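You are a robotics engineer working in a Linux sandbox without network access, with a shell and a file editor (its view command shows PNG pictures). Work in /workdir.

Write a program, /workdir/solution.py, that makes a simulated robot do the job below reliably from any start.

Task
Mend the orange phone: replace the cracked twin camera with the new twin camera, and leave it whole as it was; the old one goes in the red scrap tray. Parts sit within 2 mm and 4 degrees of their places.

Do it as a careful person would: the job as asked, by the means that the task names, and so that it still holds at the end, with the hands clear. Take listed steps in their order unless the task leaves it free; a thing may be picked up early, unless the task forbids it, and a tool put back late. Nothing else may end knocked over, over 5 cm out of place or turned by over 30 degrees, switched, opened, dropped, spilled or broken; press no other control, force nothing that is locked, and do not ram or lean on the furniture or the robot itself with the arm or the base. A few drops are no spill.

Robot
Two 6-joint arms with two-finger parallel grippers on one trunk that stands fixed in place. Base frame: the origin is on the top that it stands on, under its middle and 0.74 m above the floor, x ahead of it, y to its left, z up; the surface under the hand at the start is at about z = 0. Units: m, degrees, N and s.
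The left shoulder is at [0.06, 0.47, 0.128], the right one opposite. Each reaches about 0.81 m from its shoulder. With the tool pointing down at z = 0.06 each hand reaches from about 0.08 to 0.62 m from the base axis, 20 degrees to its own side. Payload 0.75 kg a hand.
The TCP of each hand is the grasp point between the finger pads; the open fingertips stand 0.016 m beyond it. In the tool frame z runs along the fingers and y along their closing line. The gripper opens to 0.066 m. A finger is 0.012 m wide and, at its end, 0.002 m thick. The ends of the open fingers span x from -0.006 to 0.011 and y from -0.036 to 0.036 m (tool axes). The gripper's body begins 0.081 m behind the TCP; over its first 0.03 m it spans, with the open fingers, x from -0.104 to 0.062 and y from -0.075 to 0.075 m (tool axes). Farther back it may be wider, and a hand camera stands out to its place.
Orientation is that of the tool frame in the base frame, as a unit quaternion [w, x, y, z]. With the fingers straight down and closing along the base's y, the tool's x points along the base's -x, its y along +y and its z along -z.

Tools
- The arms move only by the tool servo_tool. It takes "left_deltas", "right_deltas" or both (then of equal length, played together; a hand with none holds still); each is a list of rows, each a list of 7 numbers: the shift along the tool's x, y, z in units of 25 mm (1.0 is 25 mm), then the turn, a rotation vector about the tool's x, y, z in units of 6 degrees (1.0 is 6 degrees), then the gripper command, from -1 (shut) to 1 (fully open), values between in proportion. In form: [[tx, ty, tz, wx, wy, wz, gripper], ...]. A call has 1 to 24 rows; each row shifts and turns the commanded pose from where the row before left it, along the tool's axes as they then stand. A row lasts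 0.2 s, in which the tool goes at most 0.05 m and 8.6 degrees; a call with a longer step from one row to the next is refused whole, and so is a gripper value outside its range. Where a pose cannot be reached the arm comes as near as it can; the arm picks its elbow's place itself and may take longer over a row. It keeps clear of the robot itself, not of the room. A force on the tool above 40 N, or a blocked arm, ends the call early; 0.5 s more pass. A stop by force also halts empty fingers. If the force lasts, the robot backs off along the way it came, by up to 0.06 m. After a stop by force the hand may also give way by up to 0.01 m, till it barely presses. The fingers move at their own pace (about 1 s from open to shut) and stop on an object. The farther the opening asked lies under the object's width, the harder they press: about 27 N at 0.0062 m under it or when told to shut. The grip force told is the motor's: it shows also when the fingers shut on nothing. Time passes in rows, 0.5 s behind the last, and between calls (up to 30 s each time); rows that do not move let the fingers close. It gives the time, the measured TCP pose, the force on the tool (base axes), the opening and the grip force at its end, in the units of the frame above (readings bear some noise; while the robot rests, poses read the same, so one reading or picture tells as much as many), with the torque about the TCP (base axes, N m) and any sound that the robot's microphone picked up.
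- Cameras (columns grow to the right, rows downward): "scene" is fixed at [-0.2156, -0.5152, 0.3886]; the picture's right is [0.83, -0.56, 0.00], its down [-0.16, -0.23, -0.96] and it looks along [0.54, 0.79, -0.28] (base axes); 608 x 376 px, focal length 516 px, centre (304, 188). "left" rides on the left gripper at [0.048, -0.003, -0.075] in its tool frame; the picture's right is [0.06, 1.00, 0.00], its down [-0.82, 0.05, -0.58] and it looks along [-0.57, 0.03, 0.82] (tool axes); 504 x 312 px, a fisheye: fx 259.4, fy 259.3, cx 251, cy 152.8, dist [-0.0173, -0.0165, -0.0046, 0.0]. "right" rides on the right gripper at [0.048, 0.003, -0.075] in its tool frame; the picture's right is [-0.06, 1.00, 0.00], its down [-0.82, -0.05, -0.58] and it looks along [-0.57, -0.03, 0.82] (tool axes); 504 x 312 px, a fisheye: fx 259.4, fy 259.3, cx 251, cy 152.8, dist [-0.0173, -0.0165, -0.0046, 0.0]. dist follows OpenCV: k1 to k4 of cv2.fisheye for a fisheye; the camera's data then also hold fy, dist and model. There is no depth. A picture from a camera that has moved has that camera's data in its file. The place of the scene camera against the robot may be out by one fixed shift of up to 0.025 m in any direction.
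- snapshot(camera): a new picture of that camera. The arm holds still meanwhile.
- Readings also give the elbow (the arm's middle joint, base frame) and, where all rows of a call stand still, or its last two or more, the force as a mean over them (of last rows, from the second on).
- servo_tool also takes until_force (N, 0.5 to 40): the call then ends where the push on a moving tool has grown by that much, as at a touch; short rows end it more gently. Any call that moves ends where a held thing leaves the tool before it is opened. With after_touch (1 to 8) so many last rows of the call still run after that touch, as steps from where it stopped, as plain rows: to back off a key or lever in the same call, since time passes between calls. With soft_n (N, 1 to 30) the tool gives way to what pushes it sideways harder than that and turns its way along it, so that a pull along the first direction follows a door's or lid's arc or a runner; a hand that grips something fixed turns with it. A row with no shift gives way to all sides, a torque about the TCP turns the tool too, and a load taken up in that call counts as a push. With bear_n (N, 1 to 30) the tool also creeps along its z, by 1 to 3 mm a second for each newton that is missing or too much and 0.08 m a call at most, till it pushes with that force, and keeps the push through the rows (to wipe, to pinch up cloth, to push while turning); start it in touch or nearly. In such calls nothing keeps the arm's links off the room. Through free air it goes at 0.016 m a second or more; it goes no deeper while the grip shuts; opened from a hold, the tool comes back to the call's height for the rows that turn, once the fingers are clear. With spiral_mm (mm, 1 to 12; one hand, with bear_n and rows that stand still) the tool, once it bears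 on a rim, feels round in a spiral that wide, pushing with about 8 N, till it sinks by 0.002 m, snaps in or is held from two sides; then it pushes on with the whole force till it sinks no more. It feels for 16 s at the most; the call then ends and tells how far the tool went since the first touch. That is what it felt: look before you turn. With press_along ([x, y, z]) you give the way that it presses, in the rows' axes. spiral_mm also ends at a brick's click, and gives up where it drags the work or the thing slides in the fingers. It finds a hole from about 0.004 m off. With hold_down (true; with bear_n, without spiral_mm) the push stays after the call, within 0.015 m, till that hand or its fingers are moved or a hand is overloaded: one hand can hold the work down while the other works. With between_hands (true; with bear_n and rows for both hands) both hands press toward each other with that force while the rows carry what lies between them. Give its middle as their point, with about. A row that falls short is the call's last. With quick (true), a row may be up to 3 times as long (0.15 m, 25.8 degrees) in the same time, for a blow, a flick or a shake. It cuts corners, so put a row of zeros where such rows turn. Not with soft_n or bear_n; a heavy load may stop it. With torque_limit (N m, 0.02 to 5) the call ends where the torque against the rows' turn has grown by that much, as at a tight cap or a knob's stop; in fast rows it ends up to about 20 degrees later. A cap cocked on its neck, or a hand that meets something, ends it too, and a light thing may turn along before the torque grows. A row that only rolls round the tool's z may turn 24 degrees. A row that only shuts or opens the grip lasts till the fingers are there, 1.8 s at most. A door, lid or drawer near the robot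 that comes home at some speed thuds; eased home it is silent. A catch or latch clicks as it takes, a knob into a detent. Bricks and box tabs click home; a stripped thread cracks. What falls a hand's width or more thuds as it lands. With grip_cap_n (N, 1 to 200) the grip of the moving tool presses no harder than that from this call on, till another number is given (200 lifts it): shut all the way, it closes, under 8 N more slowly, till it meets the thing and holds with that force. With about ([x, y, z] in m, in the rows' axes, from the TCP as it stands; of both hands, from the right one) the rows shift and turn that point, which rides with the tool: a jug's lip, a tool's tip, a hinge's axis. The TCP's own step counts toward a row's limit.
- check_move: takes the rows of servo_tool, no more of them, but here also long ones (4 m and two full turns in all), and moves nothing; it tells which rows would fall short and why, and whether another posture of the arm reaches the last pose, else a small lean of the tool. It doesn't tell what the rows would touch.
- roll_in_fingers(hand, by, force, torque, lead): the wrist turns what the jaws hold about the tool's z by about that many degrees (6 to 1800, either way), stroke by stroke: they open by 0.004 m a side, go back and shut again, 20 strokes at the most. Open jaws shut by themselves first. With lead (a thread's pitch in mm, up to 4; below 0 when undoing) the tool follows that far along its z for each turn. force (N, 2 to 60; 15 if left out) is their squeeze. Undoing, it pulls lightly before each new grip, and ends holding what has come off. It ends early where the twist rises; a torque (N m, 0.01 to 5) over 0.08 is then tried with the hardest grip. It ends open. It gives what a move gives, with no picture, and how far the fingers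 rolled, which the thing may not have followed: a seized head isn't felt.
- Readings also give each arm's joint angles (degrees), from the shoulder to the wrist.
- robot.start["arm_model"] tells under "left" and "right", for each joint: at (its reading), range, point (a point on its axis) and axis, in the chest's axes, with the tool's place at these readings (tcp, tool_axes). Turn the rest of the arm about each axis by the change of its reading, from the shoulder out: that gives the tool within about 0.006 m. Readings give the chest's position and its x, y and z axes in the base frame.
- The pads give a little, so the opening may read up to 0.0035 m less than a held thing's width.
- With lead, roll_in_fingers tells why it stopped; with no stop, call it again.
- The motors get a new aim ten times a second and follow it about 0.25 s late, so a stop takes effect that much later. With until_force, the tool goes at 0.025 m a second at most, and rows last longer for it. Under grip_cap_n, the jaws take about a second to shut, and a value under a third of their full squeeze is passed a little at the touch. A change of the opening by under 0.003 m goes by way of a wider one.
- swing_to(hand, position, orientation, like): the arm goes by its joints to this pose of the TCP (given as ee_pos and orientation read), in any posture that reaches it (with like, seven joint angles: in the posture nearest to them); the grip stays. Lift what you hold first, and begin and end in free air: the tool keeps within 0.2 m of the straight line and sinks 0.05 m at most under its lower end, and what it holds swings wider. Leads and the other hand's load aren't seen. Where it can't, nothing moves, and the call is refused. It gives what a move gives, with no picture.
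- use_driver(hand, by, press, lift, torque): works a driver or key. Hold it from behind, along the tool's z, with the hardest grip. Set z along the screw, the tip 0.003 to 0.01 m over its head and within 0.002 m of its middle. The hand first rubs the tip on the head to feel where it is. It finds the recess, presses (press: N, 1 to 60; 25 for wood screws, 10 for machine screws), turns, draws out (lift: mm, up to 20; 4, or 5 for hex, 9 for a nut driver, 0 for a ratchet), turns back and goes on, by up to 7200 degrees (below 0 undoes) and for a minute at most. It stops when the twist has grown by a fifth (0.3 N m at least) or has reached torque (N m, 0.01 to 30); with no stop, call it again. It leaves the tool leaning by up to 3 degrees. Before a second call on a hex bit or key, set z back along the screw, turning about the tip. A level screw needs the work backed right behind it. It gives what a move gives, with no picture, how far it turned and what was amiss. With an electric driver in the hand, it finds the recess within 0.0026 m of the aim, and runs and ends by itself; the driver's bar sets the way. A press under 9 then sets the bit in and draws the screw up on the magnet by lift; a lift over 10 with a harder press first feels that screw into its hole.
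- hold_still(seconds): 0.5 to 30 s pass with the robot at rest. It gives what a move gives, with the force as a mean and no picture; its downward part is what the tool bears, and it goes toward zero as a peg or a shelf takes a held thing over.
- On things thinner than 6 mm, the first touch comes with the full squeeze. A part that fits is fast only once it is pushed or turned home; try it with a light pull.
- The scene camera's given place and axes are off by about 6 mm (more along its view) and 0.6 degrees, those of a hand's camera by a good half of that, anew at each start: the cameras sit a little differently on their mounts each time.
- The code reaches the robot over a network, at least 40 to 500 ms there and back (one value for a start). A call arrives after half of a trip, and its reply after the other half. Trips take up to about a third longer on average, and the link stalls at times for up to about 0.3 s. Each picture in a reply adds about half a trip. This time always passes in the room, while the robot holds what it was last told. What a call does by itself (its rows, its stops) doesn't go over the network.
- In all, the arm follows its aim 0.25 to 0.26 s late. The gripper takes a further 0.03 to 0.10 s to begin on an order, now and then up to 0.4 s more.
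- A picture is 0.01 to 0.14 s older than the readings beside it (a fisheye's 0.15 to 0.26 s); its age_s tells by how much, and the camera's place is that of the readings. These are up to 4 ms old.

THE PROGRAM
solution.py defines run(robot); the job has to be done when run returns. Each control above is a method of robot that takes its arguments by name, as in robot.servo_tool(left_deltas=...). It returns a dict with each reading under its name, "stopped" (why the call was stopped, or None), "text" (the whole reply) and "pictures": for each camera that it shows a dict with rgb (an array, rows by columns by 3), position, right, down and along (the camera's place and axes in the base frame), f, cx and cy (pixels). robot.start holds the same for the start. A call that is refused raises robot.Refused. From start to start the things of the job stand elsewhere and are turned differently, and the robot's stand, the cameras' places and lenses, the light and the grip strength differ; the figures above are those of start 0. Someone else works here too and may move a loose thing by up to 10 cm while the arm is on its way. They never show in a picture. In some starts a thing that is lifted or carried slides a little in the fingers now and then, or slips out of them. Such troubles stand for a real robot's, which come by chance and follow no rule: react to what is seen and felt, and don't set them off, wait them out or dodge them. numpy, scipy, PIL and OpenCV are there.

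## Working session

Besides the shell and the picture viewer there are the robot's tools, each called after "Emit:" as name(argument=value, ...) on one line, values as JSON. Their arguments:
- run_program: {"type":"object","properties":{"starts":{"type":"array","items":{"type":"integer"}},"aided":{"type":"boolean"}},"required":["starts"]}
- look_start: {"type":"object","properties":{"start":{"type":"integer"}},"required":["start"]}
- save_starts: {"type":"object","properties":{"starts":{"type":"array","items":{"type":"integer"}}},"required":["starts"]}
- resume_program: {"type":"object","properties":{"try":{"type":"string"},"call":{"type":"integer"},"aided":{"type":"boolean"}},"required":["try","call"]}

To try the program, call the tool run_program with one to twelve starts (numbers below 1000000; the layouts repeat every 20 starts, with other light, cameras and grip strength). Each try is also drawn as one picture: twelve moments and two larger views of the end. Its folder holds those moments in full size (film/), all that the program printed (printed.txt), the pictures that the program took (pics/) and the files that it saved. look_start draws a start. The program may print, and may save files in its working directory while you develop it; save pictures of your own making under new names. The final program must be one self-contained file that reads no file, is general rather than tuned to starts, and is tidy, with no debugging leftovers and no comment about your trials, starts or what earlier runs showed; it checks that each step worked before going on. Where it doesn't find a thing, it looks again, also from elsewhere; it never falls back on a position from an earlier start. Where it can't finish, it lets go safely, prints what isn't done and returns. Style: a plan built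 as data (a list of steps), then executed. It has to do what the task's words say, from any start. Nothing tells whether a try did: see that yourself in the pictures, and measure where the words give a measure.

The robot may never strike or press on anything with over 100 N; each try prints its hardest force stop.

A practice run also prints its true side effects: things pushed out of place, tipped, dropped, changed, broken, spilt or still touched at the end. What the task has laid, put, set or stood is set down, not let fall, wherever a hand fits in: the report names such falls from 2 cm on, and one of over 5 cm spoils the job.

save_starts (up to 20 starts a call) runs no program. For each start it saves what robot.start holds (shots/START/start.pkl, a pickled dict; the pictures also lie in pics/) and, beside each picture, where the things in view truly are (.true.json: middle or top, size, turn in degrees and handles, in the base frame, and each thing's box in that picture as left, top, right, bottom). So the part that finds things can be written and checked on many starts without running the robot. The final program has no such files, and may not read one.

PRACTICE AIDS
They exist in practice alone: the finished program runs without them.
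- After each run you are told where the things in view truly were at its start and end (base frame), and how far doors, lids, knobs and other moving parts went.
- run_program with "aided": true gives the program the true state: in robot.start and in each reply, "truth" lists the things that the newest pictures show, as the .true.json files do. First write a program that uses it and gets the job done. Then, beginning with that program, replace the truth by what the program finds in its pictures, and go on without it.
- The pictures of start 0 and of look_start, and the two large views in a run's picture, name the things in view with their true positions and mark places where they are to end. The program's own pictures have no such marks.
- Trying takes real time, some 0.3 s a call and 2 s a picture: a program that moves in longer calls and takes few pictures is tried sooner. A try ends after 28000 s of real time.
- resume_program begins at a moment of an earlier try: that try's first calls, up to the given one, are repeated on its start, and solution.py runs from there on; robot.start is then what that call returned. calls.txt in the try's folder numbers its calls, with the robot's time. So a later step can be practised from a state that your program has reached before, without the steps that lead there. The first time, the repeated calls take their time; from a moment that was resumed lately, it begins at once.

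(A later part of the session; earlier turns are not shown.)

View /workdir/dev/a.png

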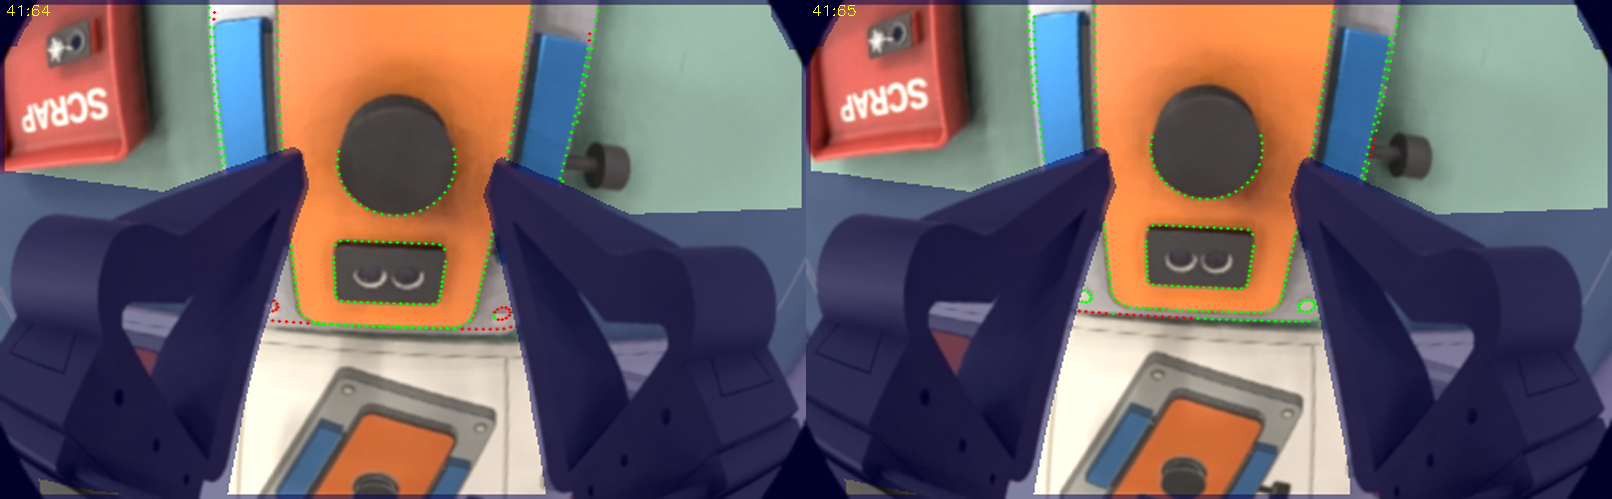

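```bash
cd /workdir; ls; ls src dev runs; wc -l src/*; cat dev/mk.sh
```

```text
dev
old
pics
runs
shots
solution.py
src
start0
dev:
a.png
b.png
ba.py
ba1.py
ba2.py
ba3.py
c.png
ed1.py
ed2.py
edge.py
fing.npy
fing.py
fmask.png
fmask.py
fr1.py
fr2.py
fr3.py
geo.py
h.py
kin.py
lib0.py
lm.py
logm.py
look.pkl
m0.png
m1.png
mk.sh
mont.py
moved.py
s0.py
s1.py
s2.py
s3.py
s4.py
s5.py
s6.py
s7.py
slide.py
sub.py
sum.py
t1.py
t2.py
t3.py
t4.py
tab.py
v.py

runs:
002_start0
003_start0
004_start0
005_start0
006_start0
006_start15
006_start2
006_start9
007_start0
008_start1
008_start10
008_start12
008_start15
008_start2
008_start6
008_start7
008_start9
009_start0
010_start0
011_start0
012_start1
012_start10
012_start11
012_start12
012_start2
012_start3
012_start4
012_start5
012_start6
012_start7
012_start8
012_start9
013_start13
013_start14
013_start15
013_start16
013_start17
013_start18
013_start19
013_start27
014_start0
015_start21
015_start22
015_start23
015_start24
015_start25
015_start26
015_start28
015_start29
015_start30
015_start31
015_start32
015_start40
016_start30
017_start21
017_start22
017_start23
017_start24
017_start25
017_start26
017_start28
017_start29
017_start31
017_start32
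018_start41
018_start46

src:
a_geom.py
b_see.py
c_arm.py
d_shapes.py
e_job.py
x_exp1.py
x_exp2.py
x_exp3.py
x_exp4.py
x_log.py
x_test.py
   86 src/a_geom.py
  257 src/b_see.py
  170 src/c_arm.py
   43 src/d_shapes.py
  542 src/e_job.py
   58 src/x_exp1.py
   20 src/x_exp2.py
   50 src/x_exp3.py
   30 src/x_exp4.py
   87 src/x_log.py
   40 src/x_test.py
 1383 total
#!/bin/sh
cd /workdir; out=solution.py; : > $out
for f in "$@"; do cat src/$f.py >> $out; done
python3 -c "import ast;ast.parse(open('solution.py').read())" && wc -l $out
```

```bash
cd /workdir; cat src/a_geom.py src/b_see.py
```

```text
from collections import namedtuple

import cv2
import numpy as np
from scipy.optimize import least_squares
from scipy.spatial.transform import Rotation

inv = np.linalg.inv
norm = np.linalg.norm
MM = 0.001


# ---------------------------------------------------------------- poses

def pose(position=(0, 0, 0), turn=(0, 0, 0)):
    """4 x 4 pose from a position and a rotation vector or matrix."""
    T = np.eye(4)
    turn = np.asarray(turn, float)
    T[:3, :3] = turn if turn.ndim == 2 else Rotation.from_rotvec(turn).as_matrix()
    T[:3, 3] = position
    return T


def flat(x, y, z=0.0, yaw=0.0):
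    """Pose of a thing that lies level."""
    return pose((x, y, z), (0, 0, yaw))


def raised(T, dz):
    return pose((0, 0, dz)) @ T


def twist(T):
    """Position and rotation vector of a pose."""
    return np.r_[T[:3, 3], Rotation.from_matrix(T[:3, :3]).as_rotvec()]


def gap(A, B):
    """Shift and turn from pose A to pose B, in the axes that both are given in."""
    return np.r_[B[:3, 3] - A[:3, 3], Rotation.from_matrix(B[:3, :3] @ A[:3, :3].T).as_rotvec()]


def nudged(T, step):
    """Pose T, shifted and turned about its own origin by a step as gap gives it."""
    return pose(T[:3, 3] + step[:3], Rotation.from_rotvec(step[3:]).as_matrix() @ T[:3, :3])


def apply(T, points):
    return np.asarray(points) @ T[:3, :3].T + T[:3, 3]


def yaw_of(T):
    return np.arctan2(T[1, 0], T[0, 0])


def tilt_of(T):
    return np.arccos(np.clip(T[2, 2], -1, 1))


def levelled(T, z):
    return flat(T[0, 3], T[1, 3], z, yaw_of(T))


def level_grid(centre, count, step):
    """Points of a level square grid, count steps each way from its centre."""
    i, j = np.mgrid[-count:count + 1, -count:count + 1] * step
    return centre + np.stack([i, j, 0 * i], -1)


def squared(matrix):
    """The rotation nearest to a matrix."""
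    u, _, v = np.linalg.svd(matrix)
    return u @ v


def read_pose(reply, side):
    w, x, y, z = reply[side + '_orientation']
    return pose(reply[side + '_ee_pos'], Rotation.from_quat([x, y, z, w]).as_matrix())


def doubt(sideways, height, tilt, yaw):
    """Six tolerances from four, given in mm and degrees."""
    return np.r_[np.array([sideways, sideways, height]) * MM, np.radians([tilt, tilt, yaw])]


FINGERS_DOWN = pose(turn=(0, np.pi, 0))


# ---------------------------------------------------------------- pictures and outlines

BRIGHT = np.array([1, 1, 1]) / 3
WARM = np.array([0.7, 0, -0.7])
RED = np.array([0.7, -0.7, 0])
NOT_GREEN = np.array([1, -2, 1.0])

Fit = namedtuple('Fit', 'place share count spread')


def rounded(box, z, spacing):
    """Points and outward normals round a level box (x, y, half x, half y, corner radius)."""
    cx, cy, hx, hy, r = box
    points, normals = [], []
    for axis, half, span in ((0, hx, hy - r), (1, hy, hx - r)):
        count = int(round(2 * span / spacing))
        for side in (1, -1):
            for t in (np.arange(count) + 0.5) / max(count, 1) * 2 - 1:
                points.append(np.roll([side * half, t * span], axis))
                normals.append(np.roll([side, 0], axis))
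    count = 4 * int(round(r * np.pi / 2 / spacing))
    for angle in (np.arange(count) + 0.5) / max(count, 1) * 2 * np.pi:
        n = np.array([np.cos(angle), np.sin(angle)])
        points.append(n * r + np.sign(n) * [hx - r, hy - r])
        normals.append(n)
    count = len(points)
    return np.c_[np.array(points) + [cx, cy], np.full(count, z)], np.c_[np.array(normals), np.zeros(count)]


def outside(points, box):
    """Signed distance of points from a level box, seen from above."""
    cx, cy, hx, hy, r = box
    q = np.abs(points[..., :2] - [cx, cy]) - [hx - r, hy - r]
    return norm(np.maximum(q, 0), axis=-1) + np.minimum(q.max(-1), 0) - r


class Shape:
    """The edges by which a thing is known, and the blocks with which it hides things. All in mm.

    An edge is (box, top, foot, tints, spacing, keep). Its inside has more of a tint than its outside.
    Where the edge faces the camera, it shows at the height of its foot; without a foot it is left out there.
    A block is (box, foot, top). The edges look the same after a turn by period.
    Where the thing is expected, it counts as seen if more than the share enough of its edges is found.
    """

    def __init__(self, edges, blocks, hue=None, period=np.pi, enough=0.7):
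        parts = []
        for box, top, foot, tints, spacing, *keep in edges:
            p, n = rounded(box, top, spacing)
            if keep:
                wanted = keep[0](p)
                p, n = p[wanted], n[wanted]
            parts.append((p * MM, n, np.full(len(p), np.nan if foot is None else foot * MM),
                          np.tile(np.resize(tints, (3, 3)), (len(p), 1, 1)), np.full(len(p), len(parts))))
        self.points, self.normals, self.feet, self.tints, self.groups = map(np.concatenate, zip(*parts))
        self.blocks = [(np.array(box) * MM, foot * MM, top * MM) for box, foot, top in blocks]
        self.border = self.points[self.groups == 0]
        self.radius = norm(self.border[:, :2], axis=1).max()
        self.top = max(top for _, _, top in self.blocks)
        self.hue, self.period, self.enough = hue, period, enough

    def distance(self, place, points):
        """How far points lie beside the thing, seen from above."""
        return np.min([outside(apply(inv(place), points), box) for box, _, _ in self.blocks], axis=0)

    def hides(self, points, eye, margin):
        hidden = np.zeros(len(points), bool)
        for box, foot, top in self.blocks:
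            for z in np.linspace(foot, top, 2 + int((top - foot) / 0.004)):
                share = (z - points[:, 2]) / (eye[2] - points[:, 2])
                crossing = points + share[:, None] * (eye - points)
                hidden |= (top > points[:, 2] + margin) & (share > 0) & (outside(crossing, box) < margin)
        return hidden

    def outline(self, place, eye, others=()):
        """Points, normals, tangents and tints of the edges in sight. others: shapes and their places on this thing."""
        own = apply(inv(place), eye)
        points = self.points.copy()
        facing = ((own - points) * self.normals).sum(1) > 0
        points[facing, 2] = self.feet[facing]
        seen = ~np.isnan(points[:, 2]) & ~self.hides(self.points, own, 0.5 * MM)
        for shape, there in others:
            seen &= ~shape.hides(apply(inv(there), np.nan_to_num(points)), apply(inv(there), own), 1.2 * MM)
        normals = self.normals[seen]
        return points[seen], normals, np.cross([0, 0, 1], normals), self.tints[seen]


# Corners of a finger's outline in the tool frame, y from its pad: outer edge (2), tip (2), inner edge.
FINGER = np.array([[14.92, 18.67, -22.75], [7.65, 1.6, 15], [9.5, 0, 15.4], [-2.4, -0.05, 15.45], [-26, 6.5, -49]]) * MM
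TIP = np.array([2.6, 0, 15.4]) * MM


class Fingers:
    """The outline of both fingers at one opening."""

    def __init__(self, opening):
        self.opening = opening

    def corners(self, side):
        return (FINGER + [0, self.opening / 2, 0]) * [1, side, 1]

    def outline(self, *_):
        parts = []
        for side in (1, -1):
            c = self.corners(side)
            for a, b, out, count in ((0, 1, (1, side, 0.3), 30), (2, 3, (0, -side, 0), 14), (3, 4, (0.3, -side, 0), 40)):
                edge = c[b] - c[a]
                points = c[a] + np.linspace(0.2 if a == 2 else 0.1, 0.88, count)[:, None] * edge
                parts.append((points, np.tile(out, (count, 1)), np.tile(edge / norm(edge), (count, 1)),
                              np.tile(-BRIGHT, (count, 1, 1))))
        return tuple(map(np.concatenate, zip(*parts)))


class Picture:
    """A picture of the hand's fisheye camera, taken from the given pose."""

    DIRECTIONS = 24

    def __init__(self, data, camera):
        self.camera = camera
        self.focal = np.array([data['f'], data['fy']])
        self.centre = np.array([data['cx'], data['cy']])
        self.bend = np.r_[np.array(data['dist'])[::-1], 1]
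        self.rgb = cv2.GaussianBlur(np.float32(data['rgb']), (0, 0), 0.7)
        lit = np.uint8(data['rgb'].max(-1) > 5)
        self.rgb *= 130 / np.percentile(self.rgb.mean(-1)[lit > 0], 75)
        lit = cv2.morphologyEx(lit, cv2.MORPH_CLOSE, np.ones((15, 15), np.uint8))
        self.clear = cv2.erode(lit, np.ones((7, 7), np.uint8), borderValue=0)

    def project(self, place, points):
        points = apply(inv(self.camera) @ place, points)
        r = np.hypot(points[..., 0], points[..., 1]) + 1e-12
        angle = np.minimum(np.arctan2(r, points[..., 2]), 1.35)
        return self.centre + self.focal * points[..., :2] * (angle * np.polyval(self.bend, angle ** 2) / r)[..., None]

    def mask_fingers(self, tool, opening):
        for side in (1, -1):
            c = Fingers(opening).corners(side)
            wing = [0, side * 0.08, 0]
            ring = np.array([c[0] + wing + [0.01, 0, 0], c[0], c[1], c[3], c[4] + (c[4] - c[3]) * 0.15,
                             c[4] + wing + [0, 0, -0.03]])
            line = np.vstack([np.linspace(a, b, 12) for a, b in zip(ring, np.roll(ring, -1, 0))])
            polygon = np.int32(np.round(self.project(tool, line)))
            cv2.fillPoly(self.clear, [polygon], 0)
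            cv2.polylines(self.clear, [polygon], True, 0, 5)

    def sample(self, pixels):
        return cv2.remap(self.rgb, np.float32(pixels), None, cv2.INTER_CUBIC)

    def shows(self, pixels):
        return cv2.remap(self.clear, np.float32(pixels), None, cv2.INTER_NEAREST) > 0

    def hues(self, pixels):
        """Logarithms of red and of blue over green."""
        logs = np.log(np.maximum(self.sample(pixels), 5))
        return logs[..., ::2] - logs[..., 1:2]

    def has_hue(self, shape, place):
        if shape.hue is None:
            return True
        pixels = self.project(place, np.array([shape.border * [k, k, 1] for k in (0.45, 0.6, 0.75)]))
        seen = self.shows(pixels)
        if not seen.any():
            return False
        hue = np.median(self.hues(pixels)[seen], axis=0)
        return min(norm(hue - vividness * np.array(shape.hue)) for vividness in (0.75, 1, 1.25, 1.5)) < 0.22

    def edges(self, place, outline, reach):
        """For each outline point in view: the nearest fitting edge within reach pixels, and its strength."""
        points, normals, tangents, tints = outline
        at = self.project(place, points)
        along = self.project(place, points + tangents * 1e-4) - at
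        along /= norm(along, axis=1, keepdims=True) + 1e-12
        across = along[:, ::-1] * [1, -1]
        across *= np.sign((across * (self.project(place, points + normals * 1e-4) - at)).sum(1))[:, None]
        steps = np.arange(-reach - 1, reach + 1.01, 0.25)
        line = at[:, None] + steps[:, None] * across[:, None]
        profile = sum(self.sample(line + k * along[:, None]) for k in (-1, 0, 1)) @ tints.transpose(0, 2, 1) / 3
        slope, steps = (profile[:, :-4] - profile[:, 4:]).max(-1), steps[2:-2]
        peaks = (slope[:, 1:-1] >= slope[:, :-2]) & (slope[:, 1:-1] > slope[:, 2:])
        merit = np.where(peaks, slope[:, 1:-1] / (1 + (steps[1:-1] / reach) ** 2), -1)
        best, row = merit.argmax(1) + 1, np.arange(len(points))
        a, b, c = (slope[row, best + k] for k in (-1, 0, 1))
        offset = steps[best] + 0.125 * (a - c) / np.minimum(a - 2 * b + c, -1e-6) * (merit.max(1) > 0)
        found = at + offset[:, None] * across
        view = self.shows(at[None])[0]
        strength = np.where(self.shows(found[None])[0] & (merit.max(1) > 0), b, 0)
        return points[view], found[view], across[view], strength[view]

    def fit(self, shape, prior, doubt, reach, others=()):
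        """Fit a shape to edges within reach pixels. doubt is how far it may lie from the prior, in its own axes."""
        place, pull = prior, np.diag(1 / np.array(doubt) ** 2)
        for reach in [reach] + [r for r in (14, 10, 6, 4, 2.5) if r < reach] + [2]:
            outline = shape.outline(place, self.camera[:3, 3], others)
            if len(outline[0]) < 8 or self.shows(self.project(place, outline[0])[None]).sum() < 8:
                return Fit(prior, 0.0, 0, inv(pull))
            points, found, across, strength = self.edges(place, outline, reach)
            trust = np.clip((strength - 2) / 6, 0, 1)
            moves = np.array([points + d for d in np.eye(3) * 1e-5] + [points + np.cross(d, points) for d in np.eye(3) * 1e-5])
            for width in (reach / 2, reach / 4, reach / 6, reach / 6):
                at = self.project(place, points)
                miss = ((at - found) * across).sum(1)
                slopes = ((self.project(place, moves) - at) * across).sum(2) / 1e-5
                weighted = slopes * trust / (1 + (miss / width) ** 2) ** 2 / 0.6 ** 2
                spread = inv(weighted @ slopes.T + pull)
                step = -spread @ (weighted @ miss + pull @ twist(inv(prior) @ place))
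                place = place @ pose(step[:3], step[3:])
        good = (np.abs(miss) < 0.8) & (strength > 3.5)
        return Fit(place, good.mean(), int(good.sum()), spread)

    def candidates(self, shape, centre, radius, count=6):
        """The level places within radius of a point at which the picture looks most like the shape."""
        step = max(shape.radius / 30, norm(centre - self.camera[:3, 3]) / 200, radius / 130)
        rim, inner = int(shape.radius / step) + 2, int(radius / step) + 1
        size = 2 * inner + 1
        grid = level_grid(centre, inner + rim, step)
        answers = [self.edge_maps(grid + [0, 0, shape.points[k, 2]], shape.tints[k])
                   for k in np.unique(shape.groups, return_index=True)[1]]
        best, best_yaw = np.zeros((2, size, size), np.float32)
        for yaw in np.arange(0, shape.period, 1.5 * step / shape.radius):
            turn = flat(0, 0, 0, yaw)
            normals = apply(turn, shape.normals[::2])
            ways = np.round(np.arctan2(normals[:, 1], normals[:, 0]) / (2 * np.pi) * self.DIRECTIONS).astype(int)
            cells = np.round(apply(turn, shape.points[::2]) / step).astype(int) + rim
            score = sum(answers[group][way % self.DIRECTIONS][i:i + size, j:j + size]
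                        for group, way, (i, j, _) in zip(shape.groups[::2], ways, cells))
            best_yaw[score > best] = yaw
            best = np.maximum(best, score)
        peaks = np.argwhere(best == cv2.dilate(best, np.ones((9, 9), np.uint8)))
        peaks = peaks[np.argsort(-best[tuple(peaks.T)])[:count]]
        return [flat(*grid[i + rim, j + rim], best_yaw[i, j]) for i, j in peaks]

    def edge_maps(self, grid, tints):
        """For each direction of an outward normal: how well each point of a level grid suits such an edge."""
        pixels = self.project(np.eye(4), grid)
        image, seen = np.float32(self.sample(pixels) @ tints.T), self.shows(pixels)
        gx, gy = (cv2.Sobel(image, cv2.CV_32F, k, 1 - k) / 8 for k in (0, 1))
        size, maps = np.hypot(gx, gy) + 1e-6, []
        for angle in np.arange(self.DIRECTIONS) * 2 * np.pi / self.DIRECTIONS:
            agreement = np.clip(-(gx * np.cos(angle) + gy * np.sin(angle)) / size, 0, 1) ** 8
            answer = np.where(seen, (agreement * size / (size + 4)).max(-1), 0.2)
            maps.append(cv2.blur(cv2.dilate(np.float32(answer), np.ones((3, 3), np.uint8)), (3, 3)))
        return maps


def camera_mount(data, tool, opening):
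    """The camera's pose in the tool frame, put right by how the open fingers show in its picture, and how well they fit."""
    given = pose(data['position'], squared(np.array([data['right'], data['down'], data['along']]).T))
    picture = Picture(data, inv(tool) @ given)
    fingers = Fingers(opening)
    fits = [picture.fit(fingers, pose(shift), doubt(4, 4, 0.35, 0.35), 14)
            for shift in np.vstack([np.zeros(3), np.eye(3), -np.eye(3)]) * 5 * MM]
    best = max(fits, key=lambda fit: fit.share)
    best = picture.fit(fingers, pose(best.place[:3, 3]), doubt(4, 4, 0.35, 0.35), 4)
    return inv(best.place) @ picture.camera, best.share
```

```bash
cd /workdir; cat src/c_arm.py src/d_shapes.py
```

```text
# ---------------------------------------------------------------- the arm

JOINTS = [0, 1, 3, 4, 5, 6]
FULL_OPENING = 0.066
ROW_UNITS = np.repeat([0.025, np.radians(6)], 3)
MOST_ROWS = 24


class Trouble(Exception):
    """A step did not come out as it should."""


class Chain:
    """Kinematics of one arm."""

    def __init__(self, start, side):
        model, chest = start['arm_model'][side], np.array(start['chest position'])
        self.zero = np.radians(model['at'])[JOINTS]
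        self.pivots = np.array(model['point'])[JOINTS] + chest
        self.axes = np.array(model['axis'])[JOINTS]
        self.axes /= norm(self.axes, axis=1, keepdims=True)
        self.tool = pose(model['tcp'] + chest, squared(np.array(model['tool_axes']).T))

    def forward(self, q):
        """The tool's pose and the Jacobian."""
        T, axes, pivots = np.eye(4), [], []
        turns = Rotation.from_rotvec(self.axes * (q - self.zero)[:, None]).as_matrix()
        for axis, pivot, turn in zip(self.axes, self.pivots, turns):
            axes.append(T[:3, :3] @ axis)
            pivots.append(apply(T, pivot))
            T = T @ pose(pivot - turn @ pivot, turn)
        T = T @ self.tool
        return T, np.hstack([np.cross(axes, T[:3, 3] - np.array(pivots)), axes]).T

    def solve(self, target, q):
        for _ in range(40):
            T, J = self.forward(q)
            miss = gap(T, target)
            if np.abs(miss).max() < 1e-6:
                break
            step = np.linalg.solve(J.T @ J + 1e-6 * np.eye(6), J.T @ miss)
            q = q + step * min(1, 0.3 / np.abs(step).max())
        return q


class Arm:
    """One arm. Its pose is the reading, put right by the joints' zero errors.

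    A joint stays put while its command lies within a band round it, so commands are set beyond that band.
    The band is learnt as the arm moves.
    """

    SCATTER = np.radians([0.06, 0.08, 0.09, 0.11, 0.13, 0.13])
    LEAST = np.radians([-170, -21, 10, -170, -100, -170])    # the upper arm may not lean far back, nor the elbow stretch
    SHOULDER = np.eye(6)[1]

    def __init__(self, robot, side):
        self.robot, self.side = robot, side
        self.chain = Chain(robot.start, side)
        self.shoulder = self.chain.pivots[0, :2]
        self.opening = FULL_OPENING
        self.zero_errors = np.zeros(6)
        self.middle = np.radians([0, -0.65, 0.05, 0.1, 0, 0])
        self.half = np.radians([0.15, 1.05, 0.38, 0.22, 0.2, 0.18])
        self.kick = np.radians([[0.15, 0.25, 0.2, 0.28, 0.25, 0.25]] * 2)
        self.sounds = ''
        self.read(robot.start)
        self.aim = read_pose(robot.start, side)

    def read(self, reply):
        self.reply = reply
        rough = np.radians(reply[self.side + '_joint angles'])[JOINTS]
        self.q = self.chain.solve(read_pose(reply, self.side), rough) + self.zero_errors
        self.pose = self.chain.forward(self.q)[0]
        self.width = reply[self.side + '_width']

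    def command(self, q, side=0):
        """The command that brings the joints to q from that side. The shoulder's band grows with its load."""
        load = np.radians(norm(self.chain.forward(q)[0][:2, 3] - self.shoulder) - 0.45) * self.SHOULDER
        return q + self.middle - 2.3 * load + side * (self.half + 1.7 * load)

    def play(self, commands):
        """Send a row for each set of joint commands, and more where a step is too long."""
        aims = [self.aim]
        for q in commands:
            last = aims[-1]
            step = gap(last, self.chain.forward(q - self.zero_errors)[0])
            count = int(max(norm(step[:3]) / 0.045, norm(step[3:]) / 0.14)) + 1
            aims += [nudged(last, step * (k + 1) / count) for k in range(count)]
        for first in range(1, len(aims), MOST_ROWS):
            batch = aims[first:first + MOST_ROWS]
            rows = [(twist(inv(a) @ b) / ROW_UNITS).tolist() + [2 * self.opening / FULL_OPENING - 1]
                    for a, b in zip([self.aim] + batch, batch)]
            self.read(self.robot.servo_tool(**{self.side + '_deltas': rows}))
            self.sounds += ' ' + str(self.reply.get('heard') or '')
            self.aim = batch[-1]
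            if self.reply['stopped']:
                self.aim = read_pose(self.reply, self.side)
                raise Trouble(self.reply['stopped'])

    def grip(self, opening):
        """Move the fingers, with every joint in the middle of its band."""
        self.opening = opening
        self.play([self.command(self.q)] * 2)

    def move(self, target, pace=0.025):
        """Go along a straight line, pace metres a row, and slow down at the end."""
        path, step = [self.q], gap(self.pose, target)
        count = int(max(norm(step[:3]) / pace, norm(step[3:]) / 0.11)) + 1
        for share in np.r_[1:count, count - 0.4, count - 0.1, count] / count:
            path.append(self.chain.solve(nudged(self.pose, step * share), path[-1]))
        strained = path[-1] < np.minimum(self.LEAST, self.q - 0.01)
        if strained.any() or norm(gap(self.chain.forward(path[-1])[0], target)) > MM:
            raise Trouble('a pose is out of reach')
        commands, trail, side = [], self.q, np.zeros(6)
        for q in path[1:]:
            going = np.abs(q - trail) > self.SCATTER
            side, trail = np.where(going, np.sign(q - trail), side), np.where(going, q, trail)
            commands.append(self.command(q, side))
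        self.play(commands)
        short = np.clip(path[-1] - self.q, -0.012, 0.012)
        self.middle = self.middle + 0.35 * short
        self.half = np.clip(self.half + 0.12 * side * short, np.radians(0.1), np.radians(2))

    def dip(self, depth, pace=0.0012):
        """Go down (or up) a few millimetres by the shoulder alone, which keeps the tool steadiest sideways."""
        turn = self.SHOULDER * -depth / self.chain.forward(self.q)[1][2, 1]
        count = int(abs(depth) / pace) + 1
        self.play([self.command(self.q + turn * k / count, np.sign(turn)) for k in range(count + 1)])

    def settle(self, target, slack, carried=np.eye(4), floor=None, tries=24):
        """Tap single joints till the carried frame lies within the slack of the target (3 shifts, 3 turns).

        With a floor, the sideways miss is judged where a dip would bring that frame down to this height.
        """
        for left in range(tries, -1, -1):
            here, J = self.pose @ carried, self.chain.forward(self.q)[1]
            J[:3] += np.cross(J[3:].T, here[:3, 3] - self.pose[:3, 3]).T
            miss = gap(here, target)
            if floor is not None:
                drift = J[:2, 1] / J[2, 1]
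                miss[:2] += drift * (here[2, 3] - floor)
                J[:2] -= np.outer(drift, J[2])
            miss, J = miss / slack, J / np.array(slack)[:, None]
            if np.abs(miss).max() <= 1 or not left:
                return np.abs(miss).max() <= 1
            if left % 8 == 0 and np.abs(miss[3:]).max() > 1.5:
                self.move(target @ inv(carried), pace=0.004)
                continue
            options = []
            for choice in range(1, 64):
                used = [j for j in range(6) if choice >> j & 1]
                step, sway = np.zeros(6), (J[:, used] ** 2).sum(0)
                step[used] = np.linalg.solve(J[:, used].T @ J[:, used] + np.diag(0.003 * sway), J[:, used].T @ miss)
                cost = ((J @ step - miss) ** 2).sum() + sway @ (self.SCATTER[used] ** 2 + (0.25 * step[used]) ** 2)
                options.append((cost, choice, step))
            self.tap(min(options)[2])

    def tap(self, step):
        """Turn joints by small steps with a short kick beyond their bands."""
        before, side = self.q, np.sign(step)
        way = (side > 0).astype(int), np.arange(6)
        kick = side * self.kick[way] + np.clip(step, -0.006, 0.006)
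        self.play([self.command(before + step, side) + kick, self.command(before + step)])
        short = step - (self.q - before)
        self.kick[way] = np.clip(self.kick[way] + side * np.clip(0.6 * short, -0.002, 0.002), -0.004, 0.016)
        strayed = (side == 0) & (np.abs(short) > 1.5 * self.SCATTER)
        self.middle = self.middle + 0.5 * short * strayed


# ---------------------------------------------------------------- the things, in mm, x along the phone

SIDES = (1, -1)
CORNERS = [(a, b) for a in SIDES for b in SIDES]
GREY, PINK, DEEP_RED, ORANGE, MAT_GREEN = (0.03, 0.04), (0.31, 0.1), (0.78, -0.07), (0.69, -0.71), (-0.25, -0.07)


def disc(x, y, r):
    return x, y, r, r, r


BASE_PLATE = (0, 0, 95.05, 65.05, 8.7)
JAWS = [(0, b * 51.2, 44.4, 8.2, 1) for b in SIDES]
HOLDER_EDGES = ([(BASE_PLATE, 12.1, None, NOT_GREEN, 3.5)] + [(jaw, 20.8, None, -WARM, 3) for jaw in JAWS]
                + [(disc(a * 82.9, b * 53.95, 4), 13.7, 13.7, BRIGHT, 2.5) for a, b in CORNERS])
HOLDER_BLOCKS = ([(BASE_PLATE, 0, 12), ((0, 0, 81, 40, 11), 12, 20.5), ((0, 78, 10, 17, 1), 5, 25)]
                 + [(jaw, 12, 20.8) for jaw in JAWS])
INNER_EDGES = ([((-24.4, 0, 32.6, 31, 0), 22, 22, BRIGHT, 3, lambda p: np.abs(p[:, 1] + 20) > 6),    # battery label
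                ((-20.2, -20, 42.3, 4.4, 0), 22.3, 22.3, WARM, 3, lambda p: p[:, 0] < 20),           # ribbon
                ((47, 0, 10.1, 17.15, 0), 20.3, 20.3, WARM, 2)]                                      # camera pocket
               + [(disc(47 + a * 20, b * 27, 1.8), 20.7, 20.7, WARM, 1.4) for a, b in CORNERS])
HOLDER = Shape(HOLDER_EDGES, HOLDER_BLOCKS)
PHONE = Shape(HOLDER_EDGES + INNER_EDGES, HOLDER_BLOCKS, enough=0.6)

LID, KNOB = (0, 0, 78, 37, 9.2), disc(-3.9, 0, 16.8)
COVER = Shape(
    edges=[(LID, 1.5, 1.5, WARM, 3), ((47.1, 0, 13.3, 20.4, 3.6), 5.6, 1.5, -WARM, 2.5), (KNOB, 17.3, None, -WARM, 2.5)],
    blocks=[(LID, 0, 1.5), ((47.1, 0, 12.5, 19.6, 3.6), 1.5, 5.6), (KNOB, 1.5, 17.3)], hue=ORANGE, period=2 * np.pi)

SHEET = (0, 0, 24, 31, 4.3)
BRACKET = Shape(
    edges=[(SHEET, 1, 1, BRIGHT, 2)] + [(disc(0, b * 7, 5.07), 5.5, 6, -BRIGHT, 1.5) for b in SIDES],
    blocks=[(SHEET, 0, 1), ((0, 0, 11, 18, 2), 1, 5.4)], hue=GREY)

BODY = (0, 0, 7.95, 15, 1.9)
CAMERA = Shape([(BODY, 6, 6, (-BRIGHT, WARM, -RED), 1)], [(BODY, 0, 6)], GREY, enough=0.45)
SUNK_CAMERA = Shape([(BODY, 6, 1.2, (BRIGHT, WARM), 1)], [(BODY, 0, 6)], GREY, enough=0.45)

SLAB, RIM = (0, 0, 35, 40, 3), (0, 0, 42.5, 55, 8)
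REST = Shape([(SLAB, 7, 0, NOT_GREEN, 2.5)], [(SLAB, 0, 7)], PINK)
TRAY = Shape([(RIM, 22, None, RED, 3)], [(RIM, 0, 4)], DEEP_RED)
```

```bash
cd /workdir; sed -n 1,280p src/e_job.py
```

```text
SHAPES = {'phone': PHONE, 'tray': TRAY, 'rest': REST, 'cover': COVER, 'bracket': BRACKET,
          'cracked camera': CAMERA, 'new camera': CAMERA}

# seat: the part's place in the phone; grip: where the fingertips take it; opening: of the fingers round it;
# width: what the shut fingers read; entry: how deep it goes into its seat; slack: allowed miss over the seat.
Part = namedtuple('Part', 'seat grip opening width entry snaps slack')
POCKET = flat(0.047, 0, 0.018)
PARTS = {
    'cover': Part(flat(-0.0004, -0.0002, 0.0227), flat(-0.0039, 0, 0.0058), 0.05, 0.0312, 0.003, True, doubt(0.5, 1, 0.6, 0.25)),
    'bracket': Part(flat(0.0469, -0.0001, 0.0213), flat(0, 0, 0.0023), 0.046, 0.0338, 0.005, True, doubt(0.5, 1, 1.2, 0.7)),
    'cracked camera': Part(POCKET, flat(0, 0, 0.0036), 0.04, 0.0288, 0.0025, False, doubt(0.45, 1, 1.5, 0.8)),
    'new camera': Part(POCKET, flat(0, 0, 0.0032), 0.04, 0.0288, 0.0025, False, doubt(0.45, 1, 1.5, 0.8)),
}
ON_REST = flat(0, 0, 0.015)


# ---------------------------------------------------------------- what is where

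def apart(shape, A, B):
    """How far the border of a thing lies from one place to another: sideways and up, at the most."""
    shifts = apply(inv(A) @ B, shape.border) - shape.border
    return norm(shifts[:, :2], axis=1).max(), np.abs(shifts[:, 2]).max()


def facing(place, yaw, period):
    """Of the places at which a thing looks the same, the one turned most nearly by yaw."""
    return place @ flat(0, 0, 0, period * np.round((yaw - yaw_of(place)) / period))


class Bench:
    """The believed places of the things, and the parts of the mat that were seen bare."""

    CELL = 0.003
    GRID = level_grid(np.array([0.3, 0.2, 0]), 130, CELL)

    def __init__(self):
        self.places = {}
        self.homes = {name: ('phone', part.seat) for name, part in PARTS.items()}
        self.homes['new camera'] = 'rest', ON_REST
        self.bare = np.zeros(self.GRID.shape[:2], np.uint8)

    def home(self, name):
        carrier, offset = self.homes[name]
        return self.places[carrier] @ offset

    def at_home(self, name):
        return name in self.homes and norm(self.home(name)[:3, 3] - self.places[name][:3, 3]) < 0.008

    def lies_free(self, name):
        border = apply(self.places[name], SHAPES[name].border)
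        return all(SHAPES[other].distance(place, border).min() > 0 for other, place in self.places.items() if other != name)

    def in_tray(self, name):
        return TRAY.distance(self.places['tray'], self.places[name][:3, 3]) < -0.008

    def put(self, name, place, held=None):
        """Note a thing's new place; what lies on it has gone along."""
        old = self.places.get(name)
        if old is not None and name not in PARTS:
            for part in PARTS:
                if part != held and SHAPES[name].distance(old, self.places[part][:3, 3]) < 0:
                    self.places[part] = place @ inv(old) @ self.places[part]
        self.places[name] = place

    def ground(self, name, point):
        """The height of whatever lies under a part at this point."""
        return max([0] + [place[2, 3] + top for other, place in self.places.items() if other != name
                          for box, _, top in SHAPES[other].blocks if outside(apply(inv(place), point), box) < 0])

    def fit(self, picture, name, prior, doubts, reach, shape=None):
        """Fit a thing; a fit that is too thin or of the wrong colour has no share."""
        shape = shape or SHAPES[name]
        others = [(SHAPES[part], inv(self.places[name]) @ self.places[part])
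                  for part in PARTS if part in self.places and name == 'phone']
        fit, wide = (picture.fit(shape, prior, doubts, pixels, others) for pixels in (3, reach))
        if wide.count > 1.03 * fit.count:
            fit = wide
        return fit if fit.count >= 24 and picture.has_hue(shape, fit.place) else fit._replace(share=0)

    def search(self, picture, name, centre, radius):
        """The best fit of a thing anywhere within radius of a point, or None."""
        shape, loose = HOLDER if name == 'phone' else SHAPES[name], name in PARTS
        fits = []
        for z in (0.002, 0.012, 0.021) if loose else (0,):
            for place in picture.candidates(shape, np.r_[centre[:2], z], radius):
                fit = self.fit(picture, name, place, doubt(10, 6, 5, 5) if loose else doubt(10, 6, 2.5, 5), 10, shape)
                taken = any(norm(there[:2, 3] - fit.place[:2, 3]) < 0.012 for other, there in self.places.items()
                            if loose and other != name and SHAPES[other] is shape)
                if fit.share > 0.7 and fit.count > 0.25 * len(shape.points) and not taken:
                    fits.append(fit)
        return max(fits, key=lambda fit: fit.count * fit.share ** 2, default=None)

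    def sight(self, picture, name, radius=0.0, held=None):
        """Measure a thing where it is believed to be, else within radius of there. Tells whether it was seen."""
        if self.at_home(name):
            carrier, before = self.homes[name][0], self.places[name]
            if self.sight(picture, carrier, radius):
                if norm(self.places[name][:3, 3] - before[:3, 3]) > 0.015 or self.sight_at_home(picture, name):
                    return True
        believed = self.places[name]
        if SHAPES[name] is CAMERA:
            fit = self.fit(picture, name, levelled(believed, self.ground(name, believed[:3, 3])), doubt(4, 0.3, 0.5, 4), 10)
        elif name in PARTS:
            fit = self.fit(picture, name, believed, doubt(4, 3, 3, 4), 10)
        else:
            fit = self.fit(picture, name, levelled(believed, 0), doubt(5, 3, 1, 3), 10)
        if fit.share < 0.8 and radius:
            fit = max(fit, self.search(picture, name, believed[:3, 3], radius) or fit, key=lambda fit: fit.share)
        seen = fit.share > SHAPES[name].enough
        if seen:
            self.put(name, facing(fit.place, yaw_of(believed), SHAPES[name].period), held)
        return seen

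    def sight_at_home(self, picture, name):
        if SHAPES[name] is not CAMERA:
            fit = self.fit(picture, name, self.home(name), doubt(2, 2, 2, 2), 8)
        elif self.homes[name][0] == 'rest':
            fit = self.fit(picture, name, self.home(name), doubt(3, 0.2, 0.3, 5), 8)
        else:
            fit = self.fit(picture, name, self.home(name), doubt(1.5, 0.2, 0.3, 2), 4, SUNK_CAMERA)
        seen = fit.share > SHAPES[name].enough
        if seen:
            self.places[name] = fit.place
        return seen

    def note_mat(self, picture):
        pixels, eye = picture.project(np.eye(4), self.GRID), picture.camera[:3, 3]
        seen = picture.shows(pixels) & (norm(self.GRID - eye, axis=-1) < 1.6 * eye[2])
        hues = picture.hues(pixels)
        mat = seen & (norm(hues - MAT_GREEN, axis=-1) < 0.18)
        if mat.any():
            self.bare[seen] = norm(hues[seen] - np.median(hues[mat], axis=0), axis=-1) < 0.13

    def free_spot(self, name, shoulder):
        """A roomy spot near the part, in easy reach and well clear of unknown things, which may be tall."""
        def distance_from(cells):
            return cv2.distanceTransform(np.pad(np.uint8(~cells), 1), cv2.DIST_L2, 5)[1:-1, 1:-1] * self.CELL

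        taken = cv2.morphologyEx(self.bare, cv2.MORPH_CLOSE, np.ones((5, 5), np.uint8)) == 0
        known = np.min([SHAPES[other].distance(place, self.GRID) for other, place in self.places.items() if other != name], 0)
        free = np.float32(np.minimum(distance_from(taken), known))
        reach = norm(self.GRID[..., :2] - shoulder, axis=-1)
        headroom = distance_from(taken & (known > 0.03))
        usable = (reach > 0.245) & (reach < 0.55) & (headroom > 0.065)
        patch = level_grid(np.zeros(3), int(SHAPES[name].radius / self.CELL) + 1, self.CELL)
        way = (norm(self.GRID - self.places[name][:3, 3], axis=-1) - 2 * np.minimum(headroom, 0.11)
               + 2 * np.abs(reach - np.clip(reach, 0.29, 0.48)))
        spots = []
        for turn in np.radians([0, 30, -30, 60, -60, -90]):
            yaw = yaw_of(self.places['phone']) + turn
            room = cv2.erode(free, np.uint8(SHAPES[name].distance(flat(0, 0, 0, yaw), patch) < 0))
            cost = np.where(usable & (room > 0.008), way - 8 * np.minimum(room, 0.025) + 0.08 * abs(turn), np.inf)
            spots.append((cost.min(), flat(*self.GRID.reshape(-1, 3)[cost.argmin()], yaw)))
        cost, spot = min(spots, key=lambda entry: entry[0])
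        if np.isinf(cost):
            raise Trouble('no bare spot for the ' + name)
        return spot


# ---------------------------------------------------------------- the work

def hand_at(tips):
    """The tool's pose with the fingers along -z of a frame and their tips at its origin."""
    return tips @ FINGERS_DOWN @ pose(-TIP)


def lookout(x, y, z=0.2):
    """A pose from which the hand's camera looks down on a point."""
    return hand_at(pose((x, y, z), (0, np.radians(20), 0)))


LOOKOUTS = [lookout(*spot) for spot in ((0.37, 0.17), (0.26, 0.2), (0.15, 0.17), (0.28, 0.03), (0.33, 0.33), (0.2, 0.08))]
OUT_OF_THE_WAY = hand_at(flat(0.33, -0.4, 0.24))
TRAVEL_HEIGHT = 0.052
CARRY_HEIGHT = 0.037


class Mender:
    """Moves the parts with the left hand, measuring each move with that hand's camera."""

    def __init__(self, robot):
        self.robot = robot
        self.arm, self.other = Arm(robot, 'left'), Arm(robot, 'right')
        self.bench = Bench()
        self.places = self.bench.places
        self.mount = self.held = self.hold = None

    # ---- looking

    def look(self):
        reply = self.robot.snapshot(camera='left')
        picture = Picture(reply['pictures']['left'], self.arm.pose @ self.mount)
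        picture.mask_fingers(self.arm.pose, self.arm.width)
        if self.held:
            self.check_hold(picture)
        return picture

    def grips(self, name):
        return abs(self.arm.width - PARTS[name].width) < 0.0022

    def check_hold(self, picture):
        """Make sure that the part is still in the fingers, and measure how far it has slid there."""
        name, place = self.held, self.arm.pose @ self.hold
        self.places[name] = place
        if not self.grips(name):
            raise Trouble('the %s has left the fingers' % name)
        doubts = np.array([0.3, 0.1, 1.5, 3, 3, 3]) * MM if SHAPES[name] is CAMERA else doubt(3, 3, 4, 3)
        for reach in (3, 6, 10):
            fit = self.bench.fit(picture, name, place, doubts, reach)
            if fit.share > SHAPES[name].enough:
                self.places[name], self.hold = fit.place, inv(self.arm.pose) @ fit.place
                return

    def measure(self, name):
        if not self.bench.sight(self.look(), name, held=self.held):
            raise Trouble('the %s is not where it was' % name)
        return self.places[name]

    def approach(self, name, view):
        """Bring the hand to the pose view(place) over a thing, following the thing if it has been moved."""
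        for _ in range(5):
            wanted = view(self.places[name])
            self.travel(wanted)
            if not self.bench.sight(self.look(), name, 0.13, self.held):
                self.seek(name)
            elif norm(gap(wanted, view(self.places[name])) / doubt(8, 6, 6, 6)) < 1:
                return
        raise Trouble('the %s does not show where it was seen' % name)

    def locate(self, name):
        self.travel(self.clear(self.arm.pose))
        if not self.bench.sight(self.look(), name, 0.13):
            self.seek(name)

    def overlook(self, point):
        """A pose in easy reach for looking down on a point."""
        way = point[:2] - self.arm.shoulder
        return lookout(*(self.arm.shoulder + way / norm(way) * np.clip(norm(way), 0.27, 0.49)), 0.12)

    def seek(self, name):
        """Look for a thing from other places: from low down with a part in the hand, else from high up."""
        point = self.places[name][:3, 3]
        if self.held:
            views = [pose((dx, dy, 0)) @ self.arm.pose for dx, dy in ((-0.06, 0.06), (0, 0.08), (-0.08, 0))]
        else:
            views = [self.overlook(point), self.overlook(point + [-0.07, 0.04, 0])] + LOOKOUTS
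        for view in views:
            self.travel(view)
            if self.bench.sight(self.look(), name, 0.2, self.held):
                return
        if name in PARTS and norm(self.bench.home(name)[:2, 3] - point[:2]) < 0.04:
            self.places[name] = self.bench.home(name)
        raise Trouble('cannot find the ' + name)

    # ---- getting ready

    def make_room(self):
        self.other.move(OUT_OF_THE_WAY)
        self.arm.read(self.other.reply)

    def check_camera(self):
        """Measure how the camera sits on the hand."""
        for view in LOOKOUTS:
            data = self.robot.snapshot(camera='left')['pictures']['left']
            self.mount, share = camera_mount(data, read_pose(self.arm.reply, 'left'), self.arm.width)
            if share > 0.6:
                return
            self.travel(view)
        raise Trouble('the fingers do not show in the picture')

    def survey(self):
        """Find the things, and learn the arm's zero errors from how the phone shows."""
        views, phones = [], []
        for number, view in enumerate(LOOKOUTS):
            if number < 3 or not phones:
                self.travel(view)
                views.append((self.look(), self.arm.q))
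                fit = self.bench.search(views[-1][0], 'phone', view[:3, 3], 0.25)
                phones += [(fit, *views[-1])] if fit else []
```

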